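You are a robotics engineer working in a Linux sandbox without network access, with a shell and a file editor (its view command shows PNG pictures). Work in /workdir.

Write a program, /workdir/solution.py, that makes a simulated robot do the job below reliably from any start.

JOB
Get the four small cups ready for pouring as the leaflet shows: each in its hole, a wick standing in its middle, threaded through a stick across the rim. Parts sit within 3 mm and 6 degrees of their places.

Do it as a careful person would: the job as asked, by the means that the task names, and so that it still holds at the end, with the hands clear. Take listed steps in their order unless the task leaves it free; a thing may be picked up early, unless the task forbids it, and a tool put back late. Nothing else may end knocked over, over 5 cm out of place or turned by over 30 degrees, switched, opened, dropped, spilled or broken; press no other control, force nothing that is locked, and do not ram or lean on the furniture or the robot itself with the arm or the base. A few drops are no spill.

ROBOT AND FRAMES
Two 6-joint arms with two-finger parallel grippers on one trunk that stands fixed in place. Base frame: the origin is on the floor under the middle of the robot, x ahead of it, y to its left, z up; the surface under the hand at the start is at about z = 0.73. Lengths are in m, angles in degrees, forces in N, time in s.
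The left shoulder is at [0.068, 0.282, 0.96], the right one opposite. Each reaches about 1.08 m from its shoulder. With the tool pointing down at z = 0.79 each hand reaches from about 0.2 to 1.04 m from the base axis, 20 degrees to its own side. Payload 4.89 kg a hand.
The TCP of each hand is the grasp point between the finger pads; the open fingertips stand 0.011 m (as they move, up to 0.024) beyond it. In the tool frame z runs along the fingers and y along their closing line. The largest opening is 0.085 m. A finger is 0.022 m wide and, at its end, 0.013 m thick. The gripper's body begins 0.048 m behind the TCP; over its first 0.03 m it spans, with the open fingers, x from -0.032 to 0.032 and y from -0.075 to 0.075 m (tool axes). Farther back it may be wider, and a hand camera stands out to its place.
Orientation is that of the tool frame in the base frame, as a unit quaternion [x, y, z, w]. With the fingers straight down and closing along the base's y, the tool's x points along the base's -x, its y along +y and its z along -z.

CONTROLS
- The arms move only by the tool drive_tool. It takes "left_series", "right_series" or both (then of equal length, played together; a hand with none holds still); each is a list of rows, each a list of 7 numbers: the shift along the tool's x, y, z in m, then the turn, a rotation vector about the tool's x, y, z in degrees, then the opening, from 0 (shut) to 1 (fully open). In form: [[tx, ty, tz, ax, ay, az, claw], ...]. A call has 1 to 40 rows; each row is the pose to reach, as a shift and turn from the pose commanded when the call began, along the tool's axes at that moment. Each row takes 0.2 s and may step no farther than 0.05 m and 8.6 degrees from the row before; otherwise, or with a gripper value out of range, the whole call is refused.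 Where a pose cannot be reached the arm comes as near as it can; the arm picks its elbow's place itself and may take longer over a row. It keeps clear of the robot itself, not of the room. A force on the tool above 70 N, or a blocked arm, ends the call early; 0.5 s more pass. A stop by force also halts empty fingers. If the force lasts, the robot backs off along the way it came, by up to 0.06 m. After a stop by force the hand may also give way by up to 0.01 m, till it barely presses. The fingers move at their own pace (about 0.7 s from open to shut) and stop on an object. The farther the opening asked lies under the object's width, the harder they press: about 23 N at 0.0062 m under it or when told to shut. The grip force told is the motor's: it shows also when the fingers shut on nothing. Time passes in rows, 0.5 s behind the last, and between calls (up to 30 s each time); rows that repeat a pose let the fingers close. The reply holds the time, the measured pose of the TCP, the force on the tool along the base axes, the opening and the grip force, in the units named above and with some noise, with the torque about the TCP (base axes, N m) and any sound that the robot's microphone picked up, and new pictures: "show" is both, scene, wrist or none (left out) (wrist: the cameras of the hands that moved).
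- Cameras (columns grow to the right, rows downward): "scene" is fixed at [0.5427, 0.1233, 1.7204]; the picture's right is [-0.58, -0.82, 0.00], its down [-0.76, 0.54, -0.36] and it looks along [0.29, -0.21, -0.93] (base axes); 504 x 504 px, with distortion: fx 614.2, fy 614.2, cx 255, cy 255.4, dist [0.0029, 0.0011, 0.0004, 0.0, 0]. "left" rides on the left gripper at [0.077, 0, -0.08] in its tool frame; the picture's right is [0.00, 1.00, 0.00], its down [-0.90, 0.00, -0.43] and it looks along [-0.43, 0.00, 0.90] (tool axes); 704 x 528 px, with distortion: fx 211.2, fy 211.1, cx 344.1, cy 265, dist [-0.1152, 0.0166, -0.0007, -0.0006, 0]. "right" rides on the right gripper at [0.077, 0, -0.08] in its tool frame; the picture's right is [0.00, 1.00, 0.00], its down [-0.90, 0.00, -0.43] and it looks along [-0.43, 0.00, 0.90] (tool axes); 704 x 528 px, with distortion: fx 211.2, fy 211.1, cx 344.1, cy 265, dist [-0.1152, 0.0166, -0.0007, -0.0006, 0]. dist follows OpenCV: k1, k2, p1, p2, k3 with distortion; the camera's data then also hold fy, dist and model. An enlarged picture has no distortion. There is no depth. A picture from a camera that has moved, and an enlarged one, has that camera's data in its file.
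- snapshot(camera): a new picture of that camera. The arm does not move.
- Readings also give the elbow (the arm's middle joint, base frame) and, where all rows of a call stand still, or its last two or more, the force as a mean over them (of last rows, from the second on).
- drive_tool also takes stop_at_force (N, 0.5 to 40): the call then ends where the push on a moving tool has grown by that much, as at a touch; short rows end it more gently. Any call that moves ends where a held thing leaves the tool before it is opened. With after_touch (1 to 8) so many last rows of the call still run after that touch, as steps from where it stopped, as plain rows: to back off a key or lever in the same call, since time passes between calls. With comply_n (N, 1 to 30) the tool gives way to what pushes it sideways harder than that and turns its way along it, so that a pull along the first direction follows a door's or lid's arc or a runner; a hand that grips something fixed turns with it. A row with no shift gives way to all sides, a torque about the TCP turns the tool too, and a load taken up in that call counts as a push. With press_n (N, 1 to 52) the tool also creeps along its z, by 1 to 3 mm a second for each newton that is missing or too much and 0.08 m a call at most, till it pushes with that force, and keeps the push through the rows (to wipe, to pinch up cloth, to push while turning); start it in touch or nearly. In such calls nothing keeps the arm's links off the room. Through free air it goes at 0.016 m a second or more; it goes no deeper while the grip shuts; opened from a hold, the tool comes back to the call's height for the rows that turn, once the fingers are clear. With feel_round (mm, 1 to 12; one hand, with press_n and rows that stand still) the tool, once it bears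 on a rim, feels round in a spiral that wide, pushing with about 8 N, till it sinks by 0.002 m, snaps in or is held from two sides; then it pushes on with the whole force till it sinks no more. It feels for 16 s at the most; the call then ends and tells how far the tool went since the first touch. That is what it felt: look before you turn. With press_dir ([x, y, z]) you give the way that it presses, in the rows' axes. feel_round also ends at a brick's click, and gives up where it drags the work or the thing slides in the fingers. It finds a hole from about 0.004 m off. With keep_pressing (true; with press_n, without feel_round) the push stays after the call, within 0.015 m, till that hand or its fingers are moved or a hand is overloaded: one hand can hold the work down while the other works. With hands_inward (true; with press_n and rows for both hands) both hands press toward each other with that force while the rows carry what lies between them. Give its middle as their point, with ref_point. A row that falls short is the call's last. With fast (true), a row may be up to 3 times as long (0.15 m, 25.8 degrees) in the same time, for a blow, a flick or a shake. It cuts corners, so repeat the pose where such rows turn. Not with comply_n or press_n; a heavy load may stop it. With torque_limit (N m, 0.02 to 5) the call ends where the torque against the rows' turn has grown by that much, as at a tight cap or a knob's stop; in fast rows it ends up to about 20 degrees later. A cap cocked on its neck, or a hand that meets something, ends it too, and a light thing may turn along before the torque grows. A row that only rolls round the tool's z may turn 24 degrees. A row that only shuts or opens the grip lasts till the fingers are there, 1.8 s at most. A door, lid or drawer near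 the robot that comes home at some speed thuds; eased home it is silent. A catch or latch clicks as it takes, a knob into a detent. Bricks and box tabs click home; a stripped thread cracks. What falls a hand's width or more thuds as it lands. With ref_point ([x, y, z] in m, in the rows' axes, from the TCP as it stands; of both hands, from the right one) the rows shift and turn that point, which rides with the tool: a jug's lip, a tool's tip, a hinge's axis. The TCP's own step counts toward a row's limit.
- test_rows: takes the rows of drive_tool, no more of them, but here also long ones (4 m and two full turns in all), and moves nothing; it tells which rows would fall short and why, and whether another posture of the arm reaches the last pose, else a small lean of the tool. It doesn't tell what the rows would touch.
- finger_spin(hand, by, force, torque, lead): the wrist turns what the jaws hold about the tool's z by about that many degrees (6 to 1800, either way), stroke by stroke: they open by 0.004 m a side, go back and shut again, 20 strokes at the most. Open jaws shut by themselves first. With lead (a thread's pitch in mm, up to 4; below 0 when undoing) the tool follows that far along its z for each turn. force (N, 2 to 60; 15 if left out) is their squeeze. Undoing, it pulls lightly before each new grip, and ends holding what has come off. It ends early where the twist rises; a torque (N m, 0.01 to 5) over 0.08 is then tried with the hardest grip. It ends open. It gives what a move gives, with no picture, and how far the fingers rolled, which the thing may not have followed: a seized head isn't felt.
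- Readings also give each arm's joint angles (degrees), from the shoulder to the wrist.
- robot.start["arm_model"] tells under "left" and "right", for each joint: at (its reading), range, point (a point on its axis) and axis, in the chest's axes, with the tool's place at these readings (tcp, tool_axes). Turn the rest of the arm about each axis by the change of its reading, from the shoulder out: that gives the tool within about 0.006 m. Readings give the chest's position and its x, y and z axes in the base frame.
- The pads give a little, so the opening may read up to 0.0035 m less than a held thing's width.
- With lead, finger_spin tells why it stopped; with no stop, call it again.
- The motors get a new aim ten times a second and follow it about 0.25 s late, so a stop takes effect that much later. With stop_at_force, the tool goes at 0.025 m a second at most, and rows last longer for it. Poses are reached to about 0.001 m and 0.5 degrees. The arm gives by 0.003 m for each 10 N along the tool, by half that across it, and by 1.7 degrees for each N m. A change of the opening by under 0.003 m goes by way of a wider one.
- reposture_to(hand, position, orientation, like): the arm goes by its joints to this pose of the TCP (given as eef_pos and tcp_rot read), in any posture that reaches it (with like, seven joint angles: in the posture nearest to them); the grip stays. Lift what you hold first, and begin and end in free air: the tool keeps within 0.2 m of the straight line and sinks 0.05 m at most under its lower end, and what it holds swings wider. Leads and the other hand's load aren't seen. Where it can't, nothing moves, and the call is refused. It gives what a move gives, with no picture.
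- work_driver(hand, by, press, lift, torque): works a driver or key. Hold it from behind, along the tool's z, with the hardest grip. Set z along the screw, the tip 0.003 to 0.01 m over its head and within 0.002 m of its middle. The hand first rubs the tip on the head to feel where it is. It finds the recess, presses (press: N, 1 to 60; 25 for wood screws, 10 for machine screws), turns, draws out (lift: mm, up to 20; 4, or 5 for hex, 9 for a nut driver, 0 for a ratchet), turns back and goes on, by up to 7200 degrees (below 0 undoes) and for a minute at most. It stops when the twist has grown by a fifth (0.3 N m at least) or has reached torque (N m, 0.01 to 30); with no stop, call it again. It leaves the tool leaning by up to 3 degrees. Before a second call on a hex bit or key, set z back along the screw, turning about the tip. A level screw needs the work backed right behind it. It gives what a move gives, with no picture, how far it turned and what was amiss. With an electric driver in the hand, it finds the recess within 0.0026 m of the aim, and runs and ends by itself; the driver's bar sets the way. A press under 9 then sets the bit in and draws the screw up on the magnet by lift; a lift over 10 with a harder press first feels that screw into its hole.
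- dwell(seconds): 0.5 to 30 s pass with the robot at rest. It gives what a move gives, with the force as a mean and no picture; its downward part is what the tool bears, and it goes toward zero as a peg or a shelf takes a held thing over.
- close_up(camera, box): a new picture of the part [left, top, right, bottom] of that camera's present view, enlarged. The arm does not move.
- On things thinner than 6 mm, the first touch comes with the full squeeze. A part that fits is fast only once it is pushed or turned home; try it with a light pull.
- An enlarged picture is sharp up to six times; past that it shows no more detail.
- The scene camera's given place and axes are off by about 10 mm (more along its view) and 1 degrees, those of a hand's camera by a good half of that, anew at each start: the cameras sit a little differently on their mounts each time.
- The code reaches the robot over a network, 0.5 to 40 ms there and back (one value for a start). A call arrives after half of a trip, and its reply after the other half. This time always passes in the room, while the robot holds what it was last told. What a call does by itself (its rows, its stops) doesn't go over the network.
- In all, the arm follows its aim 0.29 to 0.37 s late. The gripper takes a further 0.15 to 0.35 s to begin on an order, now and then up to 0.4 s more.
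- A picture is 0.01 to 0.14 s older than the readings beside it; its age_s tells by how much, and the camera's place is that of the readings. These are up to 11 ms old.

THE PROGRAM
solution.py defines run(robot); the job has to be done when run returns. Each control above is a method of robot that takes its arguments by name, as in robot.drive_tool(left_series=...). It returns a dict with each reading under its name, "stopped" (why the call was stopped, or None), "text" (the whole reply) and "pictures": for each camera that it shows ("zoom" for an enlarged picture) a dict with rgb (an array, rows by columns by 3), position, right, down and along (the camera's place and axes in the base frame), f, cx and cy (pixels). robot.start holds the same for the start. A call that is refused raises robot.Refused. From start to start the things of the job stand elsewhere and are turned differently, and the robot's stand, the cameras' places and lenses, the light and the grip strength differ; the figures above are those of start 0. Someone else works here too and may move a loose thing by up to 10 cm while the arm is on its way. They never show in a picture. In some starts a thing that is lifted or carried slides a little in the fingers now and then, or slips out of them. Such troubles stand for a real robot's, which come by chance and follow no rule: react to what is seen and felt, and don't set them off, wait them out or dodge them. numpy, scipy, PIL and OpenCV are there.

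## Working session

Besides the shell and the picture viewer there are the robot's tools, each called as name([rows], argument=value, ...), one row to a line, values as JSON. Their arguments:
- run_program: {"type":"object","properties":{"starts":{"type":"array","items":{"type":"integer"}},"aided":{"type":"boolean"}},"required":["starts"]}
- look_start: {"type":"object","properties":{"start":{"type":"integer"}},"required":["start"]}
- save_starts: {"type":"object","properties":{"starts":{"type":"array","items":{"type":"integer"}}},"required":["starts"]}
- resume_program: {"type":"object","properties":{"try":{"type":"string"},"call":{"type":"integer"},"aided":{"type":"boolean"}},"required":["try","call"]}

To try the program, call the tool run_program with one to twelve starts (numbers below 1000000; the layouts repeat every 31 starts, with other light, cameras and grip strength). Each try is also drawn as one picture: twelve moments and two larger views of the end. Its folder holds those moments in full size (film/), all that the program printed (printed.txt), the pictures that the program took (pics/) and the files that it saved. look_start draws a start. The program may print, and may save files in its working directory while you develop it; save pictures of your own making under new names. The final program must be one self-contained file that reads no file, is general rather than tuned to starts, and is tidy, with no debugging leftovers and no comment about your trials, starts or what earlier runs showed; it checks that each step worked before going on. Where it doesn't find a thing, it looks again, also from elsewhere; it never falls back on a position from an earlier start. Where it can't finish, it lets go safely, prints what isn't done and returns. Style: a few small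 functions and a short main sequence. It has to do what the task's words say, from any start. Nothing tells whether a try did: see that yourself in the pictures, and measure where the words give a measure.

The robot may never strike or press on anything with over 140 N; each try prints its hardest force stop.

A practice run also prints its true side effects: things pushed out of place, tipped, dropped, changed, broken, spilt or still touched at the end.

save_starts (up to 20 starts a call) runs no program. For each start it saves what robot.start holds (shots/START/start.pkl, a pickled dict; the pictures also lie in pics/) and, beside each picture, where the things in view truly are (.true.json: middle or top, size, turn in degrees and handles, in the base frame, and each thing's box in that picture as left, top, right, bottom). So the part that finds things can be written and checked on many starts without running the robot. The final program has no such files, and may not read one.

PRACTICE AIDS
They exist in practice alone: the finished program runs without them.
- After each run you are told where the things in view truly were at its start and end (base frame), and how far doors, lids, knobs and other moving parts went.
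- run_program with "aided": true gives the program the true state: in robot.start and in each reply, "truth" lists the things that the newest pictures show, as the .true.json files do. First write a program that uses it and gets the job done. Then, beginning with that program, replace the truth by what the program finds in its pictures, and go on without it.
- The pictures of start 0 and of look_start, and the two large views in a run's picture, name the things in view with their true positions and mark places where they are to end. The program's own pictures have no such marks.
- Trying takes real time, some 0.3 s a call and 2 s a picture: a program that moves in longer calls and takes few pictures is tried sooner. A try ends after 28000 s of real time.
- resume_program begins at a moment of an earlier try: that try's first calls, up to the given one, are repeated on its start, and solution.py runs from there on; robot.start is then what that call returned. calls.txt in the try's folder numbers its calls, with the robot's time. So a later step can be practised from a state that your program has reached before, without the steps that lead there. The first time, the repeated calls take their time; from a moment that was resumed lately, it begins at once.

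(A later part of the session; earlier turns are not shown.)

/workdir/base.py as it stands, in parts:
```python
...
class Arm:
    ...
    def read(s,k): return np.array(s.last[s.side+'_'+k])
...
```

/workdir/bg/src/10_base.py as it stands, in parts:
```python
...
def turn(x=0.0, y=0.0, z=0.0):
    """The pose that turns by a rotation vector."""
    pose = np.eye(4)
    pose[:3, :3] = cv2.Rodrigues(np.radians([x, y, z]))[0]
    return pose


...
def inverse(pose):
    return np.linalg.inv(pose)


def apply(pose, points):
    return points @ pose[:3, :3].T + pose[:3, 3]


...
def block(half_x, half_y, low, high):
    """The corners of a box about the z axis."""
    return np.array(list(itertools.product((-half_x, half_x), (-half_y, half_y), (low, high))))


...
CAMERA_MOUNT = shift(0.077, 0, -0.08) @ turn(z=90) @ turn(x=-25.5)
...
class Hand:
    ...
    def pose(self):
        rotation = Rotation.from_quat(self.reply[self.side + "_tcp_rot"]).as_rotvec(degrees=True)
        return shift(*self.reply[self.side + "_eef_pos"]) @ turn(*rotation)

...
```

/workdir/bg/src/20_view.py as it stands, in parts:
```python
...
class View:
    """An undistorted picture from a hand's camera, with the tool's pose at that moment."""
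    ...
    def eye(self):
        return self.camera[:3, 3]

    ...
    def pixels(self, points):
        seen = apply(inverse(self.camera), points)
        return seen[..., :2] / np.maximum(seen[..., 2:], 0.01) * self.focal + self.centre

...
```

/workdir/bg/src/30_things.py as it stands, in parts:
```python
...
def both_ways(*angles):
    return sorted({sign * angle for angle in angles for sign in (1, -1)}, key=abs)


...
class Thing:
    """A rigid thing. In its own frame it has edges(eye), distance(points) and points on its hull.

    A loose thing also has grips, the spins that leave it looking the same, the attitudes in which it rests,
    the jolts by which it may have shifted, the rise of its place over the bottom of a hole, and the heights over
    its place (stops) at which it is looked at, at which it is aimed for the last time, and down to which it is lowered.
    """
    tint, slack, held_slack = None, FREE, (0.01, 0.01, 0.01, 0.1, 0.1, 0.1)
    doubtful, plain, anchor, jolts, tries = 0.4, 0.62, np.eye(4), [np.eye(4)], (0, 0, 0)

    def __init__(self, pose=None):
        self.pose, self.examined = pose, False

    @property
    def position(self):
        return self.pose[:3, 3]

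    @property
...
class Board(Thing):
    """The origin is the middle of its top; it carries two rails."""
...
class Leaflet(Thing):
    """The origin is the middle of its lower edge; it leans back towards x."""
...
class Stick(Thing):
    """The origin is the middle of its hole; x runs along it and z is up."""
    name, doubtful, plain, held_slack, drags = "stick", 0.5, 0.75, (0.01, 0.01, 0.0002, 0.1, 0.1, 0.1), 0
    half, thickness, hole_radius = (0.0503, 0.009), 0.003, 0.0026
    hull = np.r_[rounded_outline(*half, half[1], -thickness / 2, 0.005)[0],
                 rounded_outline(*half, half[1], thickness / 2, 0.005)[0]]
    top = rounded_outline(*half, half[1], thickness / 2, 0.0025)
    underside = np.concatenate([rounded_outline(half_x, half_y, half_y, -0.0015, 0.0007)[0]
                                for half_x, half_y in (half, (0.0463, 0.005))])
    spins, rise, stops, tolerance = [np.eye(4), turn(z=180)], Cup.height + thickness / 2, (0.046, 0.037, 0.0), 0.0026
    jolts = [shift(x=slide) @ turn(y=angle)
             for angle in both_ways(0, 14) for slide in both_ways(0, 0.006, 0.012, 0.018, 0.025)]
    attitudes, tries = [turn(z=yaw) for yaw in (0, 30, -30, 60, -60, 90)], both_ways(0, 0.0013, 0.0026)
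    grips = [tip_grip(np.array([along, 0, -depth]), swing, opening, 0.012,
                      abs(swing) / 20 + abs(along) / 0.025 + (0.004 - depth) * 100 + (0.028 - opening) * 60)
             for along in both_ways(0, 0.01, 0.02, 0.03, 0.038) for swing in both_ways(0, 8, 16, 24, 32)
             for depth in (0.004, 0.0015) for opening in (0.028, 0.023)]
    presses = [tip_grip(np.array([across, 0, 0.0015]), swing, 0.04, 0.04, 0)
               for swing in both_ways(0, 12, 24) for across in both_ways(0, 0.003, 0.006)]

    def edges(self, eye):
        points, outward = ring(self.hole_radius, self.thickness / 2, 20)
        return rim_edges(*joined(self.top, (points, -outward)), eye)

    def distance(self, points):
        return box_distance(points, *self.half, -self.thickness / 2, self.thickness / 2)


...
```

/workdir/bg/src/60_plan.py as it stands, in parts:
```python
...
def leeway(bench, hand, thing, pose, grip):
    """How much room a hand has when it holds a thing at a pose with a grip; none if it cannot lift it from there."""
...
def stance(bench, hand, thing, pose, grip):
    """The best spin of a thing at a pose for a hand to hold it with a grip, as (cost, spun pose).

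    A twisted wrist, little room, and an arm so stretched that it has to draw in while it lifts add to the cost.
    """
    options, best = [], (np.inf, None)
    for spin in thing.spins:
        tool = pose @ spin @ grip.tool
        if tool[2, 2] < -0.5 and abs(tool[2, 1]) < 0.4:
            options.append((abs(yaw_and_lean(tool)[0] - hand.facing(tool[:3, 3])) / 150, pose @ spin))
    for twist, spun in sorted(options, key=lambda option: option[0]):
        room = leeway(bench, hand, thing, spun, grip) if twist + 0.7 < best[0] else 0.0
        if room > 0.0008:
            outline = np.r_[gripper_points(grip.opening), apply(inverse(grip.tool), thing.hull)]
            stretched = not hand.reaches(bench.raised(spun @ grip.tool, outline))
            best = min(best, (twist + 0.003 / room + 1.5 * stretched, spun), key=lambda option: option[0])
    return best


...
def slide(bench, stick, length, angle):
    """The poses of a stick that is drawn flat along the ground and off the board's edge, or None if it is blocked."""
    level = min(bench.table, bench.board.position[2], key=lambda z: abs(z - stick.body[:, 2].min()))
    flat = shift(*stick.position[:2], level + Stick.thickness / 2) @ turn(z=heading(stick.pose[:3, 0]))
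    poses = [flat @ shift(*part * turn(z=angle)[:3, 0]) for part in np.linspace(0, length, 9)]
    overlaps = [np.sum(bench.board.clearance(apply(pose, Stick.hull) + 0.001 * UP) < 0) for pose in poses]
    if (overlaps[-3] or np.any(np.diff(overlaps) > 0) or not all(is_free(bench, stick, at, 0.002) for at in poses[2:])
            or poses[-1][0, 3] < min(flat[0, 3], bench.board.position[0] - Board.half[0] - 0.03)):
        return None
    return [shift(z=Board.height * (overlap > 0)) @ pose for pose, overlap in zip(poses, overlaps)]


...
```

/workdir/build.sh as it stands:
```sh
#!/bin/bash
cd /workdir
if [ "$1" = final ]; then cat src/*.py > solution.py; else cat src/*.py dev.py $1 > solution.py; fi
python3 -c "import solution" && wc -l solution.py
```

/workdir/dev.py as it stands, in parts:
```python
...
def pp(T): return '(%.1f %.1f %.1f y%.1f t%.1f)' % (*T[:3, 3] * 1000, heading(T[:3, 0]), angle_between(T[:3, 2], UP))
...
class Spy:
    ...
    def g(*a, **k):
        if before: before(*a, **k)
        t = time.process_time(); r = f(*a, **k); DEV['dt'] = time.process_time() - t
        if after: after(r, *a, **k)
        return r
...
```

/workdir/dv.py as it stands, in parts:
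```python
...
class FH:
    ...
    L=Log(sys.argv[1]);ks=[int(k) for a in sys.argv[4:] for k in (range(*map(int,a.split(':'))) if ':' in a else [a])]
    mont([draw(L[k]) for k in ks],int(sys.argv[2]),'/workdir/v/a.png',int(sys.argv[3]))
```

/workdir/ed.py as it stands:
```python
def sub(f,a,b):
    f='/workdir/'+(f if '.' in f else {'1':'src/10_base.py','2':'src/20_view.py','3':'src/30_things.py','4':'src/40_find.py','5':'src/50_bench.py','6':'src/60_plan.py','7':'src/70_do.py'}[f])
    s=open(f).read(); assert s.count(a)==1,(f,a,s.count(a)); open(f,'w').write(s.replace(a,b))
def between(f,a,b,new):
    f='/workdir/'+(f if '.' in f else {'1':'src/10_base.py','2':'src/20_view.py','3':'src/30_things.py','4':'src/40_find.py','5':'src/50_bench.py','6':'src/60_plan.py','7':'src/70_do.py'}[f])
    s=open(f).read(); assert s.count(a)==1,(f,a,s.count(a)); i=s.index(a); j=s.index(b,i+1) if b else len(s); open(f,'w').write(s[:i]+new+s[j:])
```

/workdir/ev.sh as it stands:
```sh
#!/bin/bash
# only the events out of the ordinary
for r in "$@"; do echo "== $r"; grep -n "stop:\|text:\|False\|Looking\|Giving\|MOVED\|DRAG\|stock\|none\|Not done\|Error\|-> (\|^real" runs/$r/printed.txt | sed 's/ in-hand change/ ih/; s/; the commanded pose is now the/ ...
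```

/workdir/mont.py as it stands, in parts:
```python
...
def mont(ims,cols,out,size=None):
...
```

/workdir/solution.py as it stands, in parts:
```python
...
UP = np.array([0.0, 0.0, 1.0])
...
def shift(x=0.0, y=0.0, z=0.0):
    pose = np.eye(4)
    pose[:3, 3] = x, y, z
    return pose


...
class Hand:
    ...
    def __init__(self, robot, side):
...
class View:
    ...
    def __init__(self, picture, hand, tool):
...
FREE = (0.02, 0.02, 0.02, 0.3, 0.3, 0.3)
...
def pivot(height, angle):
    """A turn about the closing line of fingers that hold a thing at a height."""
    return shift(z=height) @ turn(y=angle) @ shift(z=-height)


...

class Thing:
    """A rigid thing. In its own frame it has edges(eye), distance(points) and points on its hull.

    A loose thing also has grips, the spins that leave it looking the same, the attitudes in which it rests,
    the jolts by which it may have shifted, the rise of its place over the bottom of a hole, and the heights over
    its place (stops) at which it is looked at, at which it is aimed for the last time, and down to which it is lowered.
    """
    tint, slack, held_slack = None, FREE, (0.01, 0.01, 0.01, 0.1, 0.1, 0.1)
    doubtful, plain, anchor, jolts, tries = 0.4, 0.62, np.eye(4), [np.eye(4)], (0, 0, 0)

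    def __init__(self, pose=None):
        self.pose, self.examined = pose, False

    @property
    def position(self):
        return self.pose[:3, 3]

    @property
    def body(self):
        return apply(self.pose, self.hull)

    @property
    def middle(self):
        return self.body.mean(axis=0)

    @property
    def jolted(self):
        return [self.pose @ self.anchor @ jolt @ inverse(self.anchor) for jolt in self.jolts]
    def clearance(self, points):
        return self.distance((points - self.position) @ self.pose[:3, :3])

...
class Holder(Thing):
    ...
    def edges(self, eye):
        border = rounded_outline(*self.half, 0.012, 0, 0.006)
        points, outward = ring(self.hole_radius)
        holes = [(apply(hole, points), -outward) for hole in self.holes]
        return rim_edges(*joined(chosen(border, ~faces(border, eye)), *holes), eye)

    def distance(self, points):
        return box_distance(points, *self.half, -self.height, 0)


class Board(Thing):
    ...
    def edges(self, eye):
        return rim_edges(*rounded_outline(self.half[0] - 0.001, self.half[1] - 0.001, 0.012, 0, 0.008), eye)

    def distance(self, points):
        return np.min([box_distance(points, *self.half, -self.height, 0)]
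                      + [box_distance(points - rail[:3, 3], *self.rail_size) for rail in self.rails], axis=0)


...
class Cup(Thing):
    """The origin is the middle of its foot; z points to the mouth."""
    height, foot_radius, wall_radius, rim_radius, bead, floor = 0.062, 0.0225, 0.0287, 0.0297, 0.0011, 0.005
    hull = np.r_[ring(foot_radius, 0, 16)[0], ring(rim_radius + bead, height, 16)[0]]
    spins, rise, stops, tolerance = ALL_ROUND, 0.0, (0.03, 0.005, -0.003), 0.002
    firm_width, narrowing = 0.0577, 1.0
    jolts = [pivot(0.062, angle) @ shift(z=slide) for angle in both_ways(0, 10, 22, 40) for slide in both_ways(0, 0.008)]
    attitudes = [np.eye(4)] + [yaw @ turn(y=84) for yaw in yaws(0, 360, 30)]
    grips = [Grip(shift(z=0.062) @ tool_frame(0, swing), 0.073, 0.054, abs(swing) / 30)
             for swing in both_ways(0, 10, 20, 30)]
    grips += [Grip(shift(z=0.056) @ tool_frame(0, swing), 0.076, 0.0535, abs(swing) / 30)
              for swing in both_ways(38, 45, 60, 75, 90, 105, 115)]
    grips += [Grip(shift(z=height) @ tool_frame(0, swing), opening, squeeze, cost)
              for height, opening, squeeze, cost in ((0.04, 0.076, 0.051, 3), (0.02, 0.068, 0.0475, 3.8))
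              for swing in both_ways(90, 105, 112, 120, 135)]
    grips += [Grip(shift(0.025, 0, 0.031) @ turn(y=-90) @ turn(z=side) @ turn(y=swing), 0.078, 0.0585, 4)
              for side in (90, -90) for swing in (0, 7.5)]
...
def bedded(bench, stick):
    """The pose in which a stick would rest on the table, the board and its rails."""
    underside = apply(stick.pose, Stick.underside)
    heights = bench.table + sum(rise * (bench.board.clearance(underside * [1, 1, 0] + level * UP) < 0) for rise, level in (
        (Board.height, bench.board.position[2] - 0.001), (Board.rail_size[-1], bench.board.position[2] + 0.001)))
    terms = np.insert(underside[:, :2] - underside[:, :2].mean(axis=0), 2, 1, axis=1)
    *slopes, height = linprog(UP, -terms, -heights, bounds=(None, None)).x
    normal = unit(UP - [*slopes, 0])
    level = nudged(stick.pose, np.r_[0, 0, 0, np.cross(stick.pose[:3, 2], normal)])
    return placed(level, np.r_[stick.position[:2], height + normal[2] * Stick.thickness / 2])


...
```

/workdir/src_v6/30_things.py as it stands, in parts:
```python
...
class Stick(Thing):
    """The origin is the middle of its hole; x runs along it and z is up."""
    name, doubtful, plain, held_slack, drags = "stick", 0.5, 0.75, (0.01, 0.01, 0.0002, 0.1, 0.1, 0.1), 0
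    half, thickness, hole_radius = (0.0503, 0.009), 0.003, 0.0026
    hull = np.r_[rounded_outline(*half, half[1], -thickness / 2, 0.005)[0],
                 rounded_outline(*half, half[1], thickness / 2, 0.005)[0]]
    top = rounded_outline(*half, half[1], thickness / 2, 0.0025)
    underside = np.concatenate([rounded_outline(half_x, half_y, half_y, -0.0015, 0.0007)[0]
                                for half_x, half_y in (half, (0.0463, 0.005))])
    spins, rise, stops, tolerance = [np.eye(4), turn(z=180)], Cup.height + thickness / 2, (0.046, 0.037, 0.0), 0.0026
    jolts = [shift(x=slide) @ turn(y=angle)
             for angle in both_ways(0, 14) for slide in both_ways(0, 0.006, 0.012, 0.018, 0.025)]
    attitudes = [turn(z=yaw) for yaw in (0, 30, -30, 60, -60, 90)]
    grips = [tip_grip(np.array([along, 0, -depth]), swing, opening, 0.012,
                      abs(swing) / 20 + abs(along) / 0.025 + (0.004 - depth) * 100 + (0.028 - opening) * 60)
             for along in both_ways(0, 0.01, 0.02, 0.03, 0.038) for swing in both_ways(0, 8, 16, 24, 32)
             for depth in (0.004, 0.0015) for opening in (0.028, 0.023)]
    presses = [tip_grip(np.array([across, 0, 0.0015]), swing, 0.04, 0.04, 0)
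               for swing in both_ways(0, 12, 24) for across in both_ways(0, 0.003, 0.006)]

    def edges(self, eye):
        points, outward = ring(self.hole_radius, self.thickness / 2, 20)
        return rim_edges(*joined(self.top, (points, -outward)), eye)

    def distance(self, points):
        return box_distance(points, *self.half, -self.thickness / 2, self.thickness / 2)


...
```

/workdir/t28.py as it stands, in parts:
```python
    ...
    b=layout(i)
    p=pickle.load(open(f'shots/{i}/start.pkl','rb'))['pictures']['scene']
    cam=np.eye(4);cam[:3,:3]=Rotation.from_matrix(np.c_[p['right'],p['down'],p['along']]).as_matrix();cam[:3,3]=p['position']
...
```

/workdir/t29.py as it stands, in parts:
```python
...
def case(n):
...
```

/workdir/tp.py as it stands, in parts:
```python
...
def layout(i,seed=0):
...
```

```bash
cd /workdir; ./ev.sh 027_start104 027_start44 027_start57 027_start56 027_start46 027_start47 | grep -v "held thing left the tool.* [78][0-9][0-9]\.[0-9 ]\] \[" ; wc -l mc1.txt; grep "NONE\|LOOP" mc1.txt
```

```text
== 027_start104
23:  stock 27s views 9 call 63 missing [0, 0, 0]
60:    see  yellow cup [50, 51] False 0.11 (894.6 -63.8 738.6 y0.0 t0.0) err [ 21.6 -73.8  -0.4] true y121.0 t0
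61:Looking again: the yellow cup is not where it was.
87:  stock 32s views 58 call 207 missing [0, 0, 0]
179:  DRAG right (710.8 -436.4 730.3 y75.9 t0.6) -> (704.1 -425.3 731.1 y75.9 t0.0) (np.float64(-14.116015547755236), array([-0., -0.,  0.])) call 379
197:  DRAG right (958.3 -249.6 731.1 y-85.3 t0.0) -> (965.4 -336.8 731.1 y-85.3 t0.0) (np.float64(4.690969648009229), array([ 0., -0.,  0.])) call 421
202:      text: right hand out of reach, approached as far as the arm can: row 8 (row 8: joint 3 at its end (1 is at the shoulder); short by 0.011 m and 0.0 degrees)
243:real 1550 cpu 152 clock 912 calls 476 pictures 155
== 027_start44
23:  stock 24s views 9 call 63 missing [0, 0, 0]
38:    see  green cup [38] False 0.10 (845.0 169.5 739.6 y0.0 t0.0) err [ 19.  -23.5   0.6] true y38.0 t0
39:Looking again: the green cup is not where it was.
61:  stock 38s views 41 call 146 missing [0, 0, 0]
193:  DRAG right (923.6 -82.9 732.1 y-92.8 t0.0) -> (930.0 -112.2 732.1 y-92.8 t0.0) (np.float64(-2.783625932448547), array([ -0.6, -12. ,   0. ])) call 400
238:real 1509 cpu 155 clock 881 calls 457 pictures 150
== 027_start57
23:  stock 37s views 9 call 63 missing [0, 0, 0]
29:Looking again: the left hand was stopped: row 5 (left hand): the held thing left the tool measured one.
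50:  stock 39s views 32 call 123 missing [0, 0, 0]
68:    see held green cup [62] False 0.34 (843.8 168.8 856.1 y-15.0 t0.0) err [-13.2 -20.2 117.1] true y27.0 t0 ih [ 0.   0.1 -0. ] [-0.  -0.   0.1] w53.8
69:Looking again: the green cup is not in the fingers as it was.
70:      stop: row 1 (left hand): the held thing left the tool  [843.2 168.8 917.9] [0.0, -0.2, -0.2]
71:Looking again: the left hand was stopped: row 1 (left hand): the held thing left the tool measured one.
93:  stock 35s views 65 call 217 missing [0, 0, 0]
199:Looking again: the right hand was stopped: row 9 (right hand): the held thing left the tool measured one.
228:  stock 14s views 147 call 478 missing [0, 0, 0]
233:Looking again: the left hand was stopped: row 5 (left hand): the held thing left the tool measured one.
262:  stock 22s views 170 call 535 missing [0, 0, 0]
294:  DRAG right (995.3 -243.7 731.4 y-44.7 t0.0) -> (974.2 -265.0 731.4 y-44.7 t0.0) (np.float64(45.27255226359008), array([ 8.5, -8.4,  0. ])) call 601
339:real 2287 cpu 273 clock 1255 calls 659 pictures 220
== 027_start56
23:  stock 26s views 9 call 63 missing [0, 0, 0]
207:real 1234 cpu 71 clock 711 calls 383 pictures 121
== 027_start46
23:  stock 26s views 9 call 63 missing [0, 0, 0]
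109:      stop: row 10 (left hand): the held thing left the tool [847.7  96.1 946.8] [0.6, -0.8, -0.8]
110:Looking again: the left hand was stopped: row 10 (left hand): the held thing left the tool measured one.
139:  stock 25s views 81 call 292 missing [0, 0, 0]
240:real 1384 cpu 105 clock 817 calls 454 pictures 144
== 027_start47
23:  stock 28s views 9 call 63 missing [0, 0, 0]
207:real 1222 cpu 64 clock 716 calls 392 pictures 122
300 mc1.txt
18 10 holder [ 0.74 -0.01] 661.3 -253.6 741.8 yaw 45.48 tilt 30.9 1s NONE
104 5 holder [ 0.74 -0.06] 676.8 -181.1 739.0 yaw 78.22 tilt 22.3 7s NONE
166 5 holder [ 0.74 -0.06] 691.9 -340.8 747.3 yaw 39.37 tilt 29.7 1s NONE
169 3 holder [ 0.74 -0.1 ] 672.6 -248.7 736.2 yaw 90.12 tilt 27.5 5s NONE
192 2 holder [ 0.74 -0.01] 671.5 -238.0 743.3 yaw 167.26 tilt 28.1 0s NONE
257 6 holder [ 0.74 -0.1 ] 673.5 -249.8 737.2 yaw 94.37 tilt 24.5 23s NONE
262 13 holder [0.74 0.04] 665.9 -6.8 731.5 yaw 88.04 tilt 0.0 37s NONE
```

```bash
cd /workdir; cat > t30.py <<'EOF'
from t29 import *
import matplotlib; matplotlib.use('Agg')
EOF
python3 -c "import matplotlib" ; cat > t30.py <<'EOF'
from t29 import *
ims=[]
for n in map(int,sys.argv[1:]):
    i,b,s=case(n)
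    angles = both_ways(90) + both_ways(45, 135) + both_ways(0, 15, 165, 180)
    ways=[(l,a,slide(b,s,l,a)) for l in (0.013,0.03,0.06,0.09,0.14,0.2) for a in angles];ways=[w for w in ways if w[2]]
    easy=[g for g in s.grips if g.cost<3][::3]
    good=[(l,a) for l,a,w in ways if any(leeway(b,h,s,w[-3]@sp,g)>0.003 for g,h,sp in itertools.product(easy,b.hands,s.spins))]
    rooms=sorted([(round(leeway(b,h,s,s.pose@sp,g)*1000,1),round((s.pose@sp@g.tool)[2,1],2),round((s.pose@sp@g.tool)[2,2],2)) for g,h,sp in itertools.product(s.grips,b.hands,s.spins)],reverse=True)[:2]
    print(n,pp(s.pose),'roll %.0f pitch %.0f'%(np.degrees(np.arcsin(s.pose[2,1])),np.degrees(np.arcsin(s.pose[2,0]))),'slides',len(ways),[(l,a) for l,a,_ in ways][:8],'good',good[:6],'rooms',rooms)
    im=np.full((400,400,3),255,np.uint8);c=s.position
    px=lambda P:np.int32(np.c_[200-(P[:,1]-c[1])*1500,200-(P[:,0]-c[0])*1500])
    def poly(P,col): cv2.polylines(im,[cv2.convexHull(px(P))],True,col,1)
    poly(apply(b.board.pose,block(*Board.half,0,0)),(200,0,0));poly(b.holder.body,(0,0,200));poly(s.body,(0,120,0))
    for r in Board.rails: poly(apply(b.board.pose@r,block(*Board.rail_size)),(0,80,160))
    for t in b.things: poly(t.body,(100,100,100)) if t is not s else 0
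    cv2.putText(im,str(n),(5,25),0,0.9,(255,0,255),2);ims.append(im)
mont(ims,4,'/workdir/v/a.png',400)
EOF
python3 t30.py 18 104 166 169 192 257 262
```

```text
18 661.3 -253.6 741.8 yaw 45.48 tilt 30.9 roll -30 pitch 5 slides 0 [] good [] rooms [(np.float64(6.5), np.float64(-0.51), np.float64(-0.78)), (np.float64(6.5), np.float64(-0.51), np.float64(-0.78))]
104 676.8 -181.1 739.0 yaw 78.22 tilt 22.3 roll -22 pitch 5 slides 1 [(0.03, 135)] good [(0.03, 135)] rooms [(0.0, np.float64(0.37), np.float64(-0.74)), (0.0, np.float64(0.37), np.float64(-0.74))]
166 691.9 -340.8 747.3 yaw 39.37 tilt 29.7 roll -27 pitch 12 slides 2 [(0.14, -135), (0.2, -135)] good [(0.14, -135), (0.2, -135)] rooms [(np.float64(9.6), np.float64(0.45), np.float64(-0.89)), (np.float64(9.6), np.float64(-0.45), np.float64(-0.89))]
169 672.6 -248.7 736.2 yaw 90.12 tilt 27.5 roll -27 pitch -0 slides 11 [(0.013, 90), (0.013, 45), (0.013, 135), (0.013, 15), (0.013, 165), (0.03, 45), (0.03, 135), (0.03, 15)] good [] rooms [(0.0, np.float64(0.46), np.float64(-0.75)), (0.0, np.float64(0.46), np.float64(-0.75))]
192 671.5 -238.0 743.3 yaw 167.26 tilt 28.1 roll -27 pitch -8 slides 0 [] good [] rooms [(np.float64(7.2), np.float64(0.45), np.float64(-0.82)), (np.float64(7.2), np.float64(0.45), np.float64(-0.86))]
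257 673.5 -249.8 737.2 yaw 94.37 tilt 24.5 roll -24 pitch -2 slides 11 [(0.013, 90), (0.013, 45), (0.013, 135), (0.03, 45), (0.03, 135), (0.03, 15), (0.06, 15), (0.06, 165)] good [] rooms [(np.float64(0.5), np.float64(0.41), np.float64(-0.79)), (np.float64(0.5), np.float64(0.41), np.float64(-0.82))]
262 665.9 -6.8 731.5 yaw 88.04 tilt 0.0 roll 0 pitch 0 slides 25 [(0.013, 90), (0.013, 45), (0.013, 135), (0.013, 0), (0.013, 15), (0.013, 165), (0.013, -165), (0.013, -180)] good [] rooms [(np.float64(-11.4), np.float64(0.0), np.float64(-0.96)), (np.float64(-11.4), np.float64(0.0), np.float64(-0.96))]Traceback (most recent call last):
  File "<string>", line 1, in <module>
    import matplotlib
ModuleNotFoundError: No module named 'matplotlib'
```

View /workdir/v/a.png

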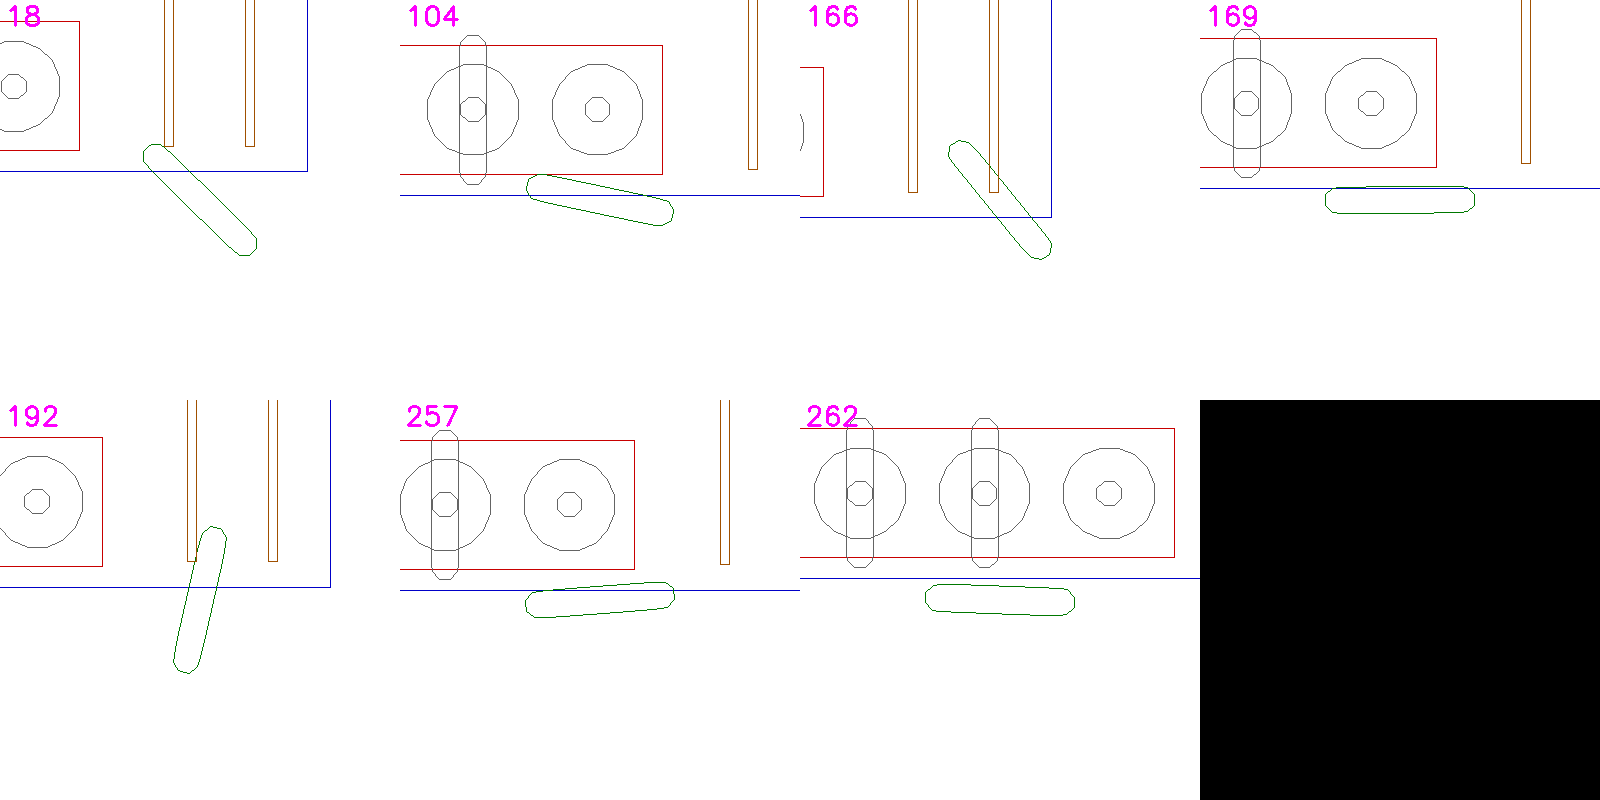

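```bash
cd /workdir; python3 - <<'EOF'
from ed import *
sub('6','abs(tool[2, 1]) < 0.4:','abs(tool[2, 1]) < thing.most_roll:')
sub('6','Board.half[0] - 0.03)','Board.half[0] - 0.045)')
sub('6','both_ways(0, 15, 165, 180)','both_ways(0, 15, 165) + [180] + both_ways(7, 173)')
sub('3','''    doubtful, plain, anchor, jolts, tries = 0.4, 0.62, np.eye(4), [np.eye(4)], (0, 0, 0)
''','''    doubtful, plain, anchor, jolts, tries, most_roll = 0.4, 0.62, np.eye(4), [np.eye(4)], (0, 0, 0), 0.4
''')
sub('3','''    attitudes, tries = [turn(z=yaw) for yaw in (0, 30, -30, 60, -60, 90)], both_ways(0, 0.0013, 0.0026)
''','''    attitudes, tries = [turn(z=yaw) for yaw in (0, 30, -30, 60, -60, 90)], both_ways(0, 0.0013, 0.0026)
    most_roll = 0.56
''')
EOF
for n in 18 104 166 169 192 257 262; do python3 t29.py $n $((n+1)); done; grep -c DRAG mc1.txt; grep "DRAG.*DRAG.*DRAG.*DRAG" mc1.txt
```

```text
18 10 holder [ 0.74 -0.01] 661.3 -253.6 741.8 yaw 45.48 tilt 30.9 0s ok2.3
104 5 holder [ 0.74 -0.06] 676.8 -181.1 739.0 yaw 78.22 tilt 22.3 21s NONE
166 5 holder [ 0.74 -0.06] 691.9 -340.8 747.3 yaw 39.37 tilt 29.7 0s ok2.5
169 3 holder [ 0.74 -0.1 ] 672.6 -248.7 736.2 yaw 90.12 tilt 27.5 10s DRAG[-30.  -0.] ok4.2
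192 2 holder [ 0.74 -0.01] 671.5 -238.0 743.3 yaw 167.26 tilt 28.1 0s ok1.7
257 6 holder [ 0.74 -0.1 ] 673.5 -249.8 737.2 yaw 94.37 tilt 24.5 18s DRAG[-16. -86.] DRAG[-13.  -1.] ok3.2
262 13 holder [0.74 0.04] 665.9 -6.8 731.5 yaw 88.04 tilt 0.0 89s DRAG[-26. -86.] DRAG[ -9. -29.] ok4.8
33
12 11 holder [ 0.79 -0.1 ] 918.6 -382.3 749.1 yaw 4.61 tilt 33.4 3s DRAG[-13.  -1.] DRAG[-30.  -2.] DRAG[  3. -87.] DRAG[  1. -13.] ok1.4
```

```bash
cd /workdir; python3 - <<'EOF'
from ed import *
sub('3','for swing in both_ways(0, 12, 24) for across','for swing in both_ways(0, 12, 24, 36) for across')
EOF
python3 t29.py 104 105; cat > t31.py <<'EOF'
from tp import *
ims=[]
for i in range(40):
    b=layout(i%31)
    p=pickle.load(open(f'shots/{i}/start.pkl','rb'))['pictures']['scene']
    cam=np.eye(4);cam[:3,:3]=Rotation.from_matrix(np.c_[p['right'],p['down'],p['along']]).as_matrix();cam[:3,3]=p['position']
    h=FH('left');v=View(p,h,cam@inverse(CAMERA_MOUNT))
    C=apply(b.leaflet.pose@Leaflet.lean,np.array([[0,.1,.26],[0,-.1,.26],[0,-.1,.1],[0,.1,.1]]))
    M=cv2.getPerspectiveTransform(np.float32(v.pixels(C)),np.float32([[0,0],[200,0],[200,160],[0,160]]))
    im=cv2.warpPerspective(p['rgb'][:,:,::-1].copy(),M,(200,160),flags=cv2.INTER_CUBIC);cv2.putText(im,str(i),(3,155),0,0.5,(255,0,255),1);ims.append(im)
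cv2.imwrite('v/a.png',np.vstack([np.hstack(ims[k:k+8]) for k in range(0,40,8)]))
EOF
python3 t31.py; awk 'length>120{print FILENAME": "FNR": "length}' src/*.py
```

```text
104 5 holder [ 0.74 -0.06] 676.8 -181.1 739.0 yaw 78.22 tilt 22.3 13s NONE
src/30_things.py: 174: 121
src/50_bench.py: 262: 123
```

View /workdir/v/a.png

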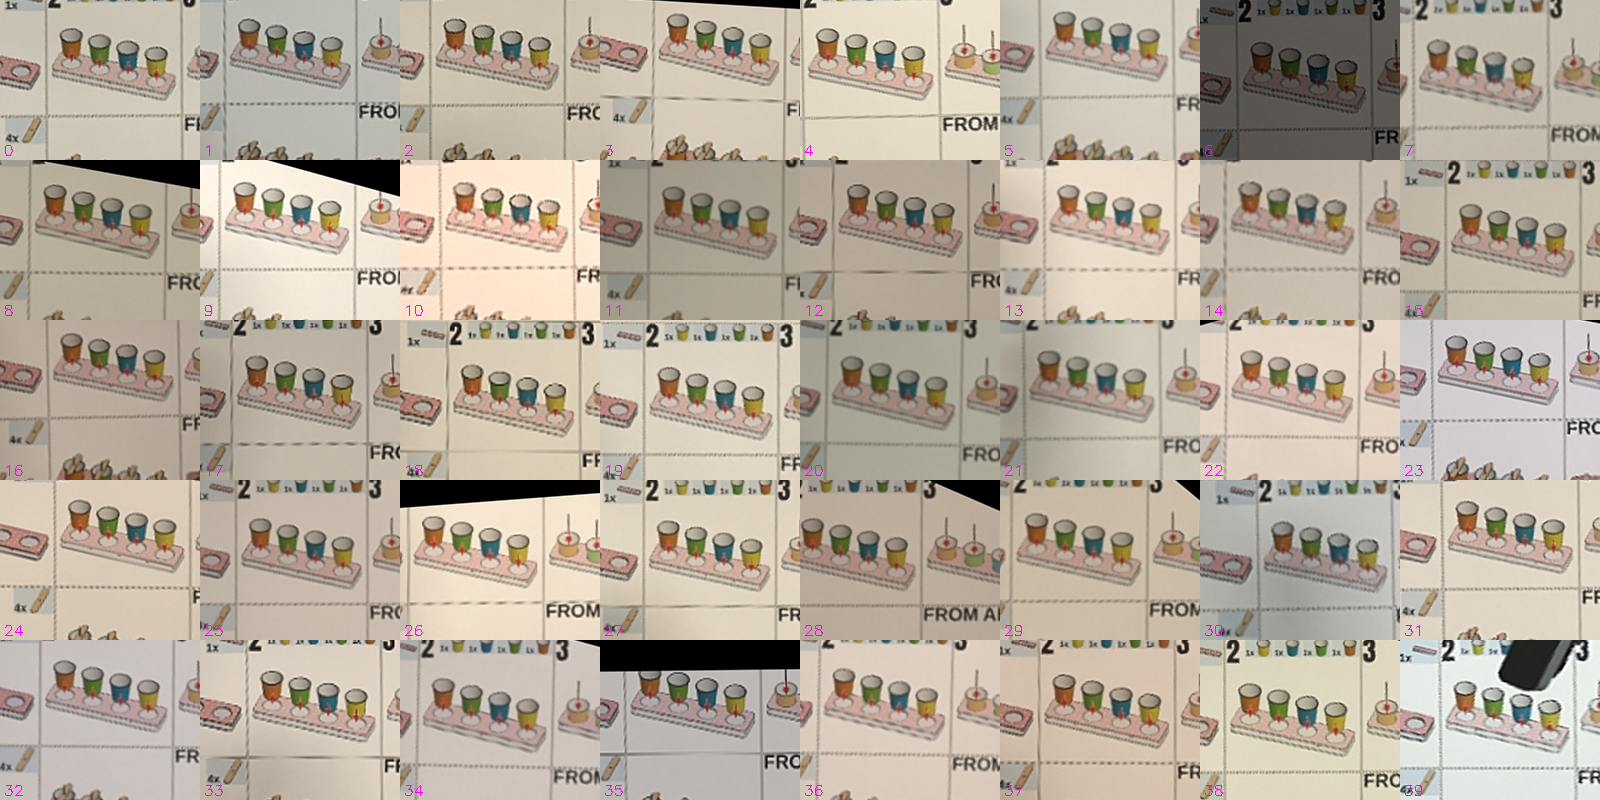

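```bash
cd /workdir; python3 - <<'EOF'
from ed import *
sub('3','for swing in both_ways(0, 12, 24, 36) for across','for swing in both_ways(0, 12, 24) for across')
sub('3','''    jolts = [pivot(0.062, angle) @ shift(z=slide) for angle in both_ways(0, 10, 22, 40) for slide in both_ways(0, 0.008)]
''','''    jolts = [pivot(0.062, angle) @ shift(z=slide)
             for angle in both_ways(0, 10, 22, 40) for slide in both_ways(0, 0.008)]
''')
between('5','    heights = bench.table + sum(','    terms = ','''    heights, top = np.full(len(underside), bench.table), bench.board.position[2]
    for rise, level in ((Board.height, top - 0.001), (Board.rail_size[-1], top + 0.001)):
        heights += rise * (bench.board.clearance(underside * [1, 1, 0] + level * UP) < 0)
''')
between('3','class Thing:','    def __init__(self, pose=None):','''class Thing:
    """A rigid thing. In its own frame it has edges(eye), distance(points) and points on its hull.

    For seeing it:
      tint       the colour mix of which it holds more than what is round it, if any
      slack      how far a fit may shift and turn it (in radians); held_slack counts in the fingers, at its anchor
      doubtful   the share of its edges that must be seen for it to be there; from plain on, the search ends
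      jolts      the ways in which it may have shifted
    For handling it:
      grips      the ways to hold it, with the fingers' closing line sloping by most_roll at the most
      spins      the turns that leave it looking the same; attitudes are those in which it rests
      rise       the height of its place over the bottom of a hole; it has to sit there within tolerance
      stops      the heights over its place at which it is looked at, is aimed for the last time, and is let go
      tries      how far along its x each try to put it in its place is aimed aside
    """
    tint, slack, held_slack, anchor = None, FREE, (0.01, 0.01, 0.01, 0.1, 0.1, 0.1), np.eye(4)
    doubtful, plain, jolts = 0.4, 0.62, [np.eye(4)]
    most_roll, tries = 0.4, (0, 0, 0)

''')
sub('3','''    attitudes, tries = [turn(z=yaw) for yaw in (0, 30, -30, 60, -60, 90)], both_ways(0, 0.0013, 0.0026)
    most_roll = 0.56
''','''    attitudes = [turn(z=yaw) for yaw in (0, 30, -30, 60, -60, 90)]
    most_roll, tries = 0.56, both_ways(0, 0.0013, 0.0026)
''')
EOF
./build.sh final; python3 - <<'EOF'
import ast,re,collections
s=open('/workdir/solution.py').read();t=ast.parse(s)
names=collections.Counter(re.findall(r'[A-Za-z_]\w*',s))
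for n in ast.walk(t):
    if isinstance(n,(ast.FunctionDef,ast.ClassDef)) and names[n.name]<2: print('unused',n.name)
    if isinstance(n,ast.Name) and isinstance(n.ctx,ast.Store) and names[n.id]<2: print('unused',n.id)
    if isinstance(n,ast.FunctionDef):
        if n.end_lineno-n.lineno>24: print('long',n.name,n.end_lineno-n.lineno)
        loads={m.id for m in ast.walk(n) if isinstance(m,ast.Name) and isinstance(m.ctx,ast.Load)}
        for m in ast.walk(n):
            if isinstance(m,ast.Name) and isinstance(m.ctx,ast.Store) and m.id not in loads and m.id!='_': print('unused local',n.name,m.id)
        for a in n.args.args:
            if a.arg not in loads and a.arg!='self': print('unused arg',n.name,a.arg)
EOF
awk 'length>120{print FILENAME": "FNR": "length}' src/*.py; ./build.sh; python3 tp.py 8 19 | sed 's/Cr.*W[lr]0:[0-9.]* //'
```

```text
1746 solution.py
unused wrapped
long find_edges 29
1842 solution.py
8 [4, 4, 4] 9s Sr0:1.3/9.4 Sr1:3.1/3.6 Sr2:4.3/4.2 Sr3:4.5/4.0
19 [4, 4, 4] 17s Sr0:1.6/4.0 Sr1:1.5/4.0 DRAG(r t0 [-5. 12.]) Sr2:2.4/3.6 DRAG(r t0 [-30.  -1.]) DRAG(r t0 [-10.   9.]) Sr3:3.2/4.0
```

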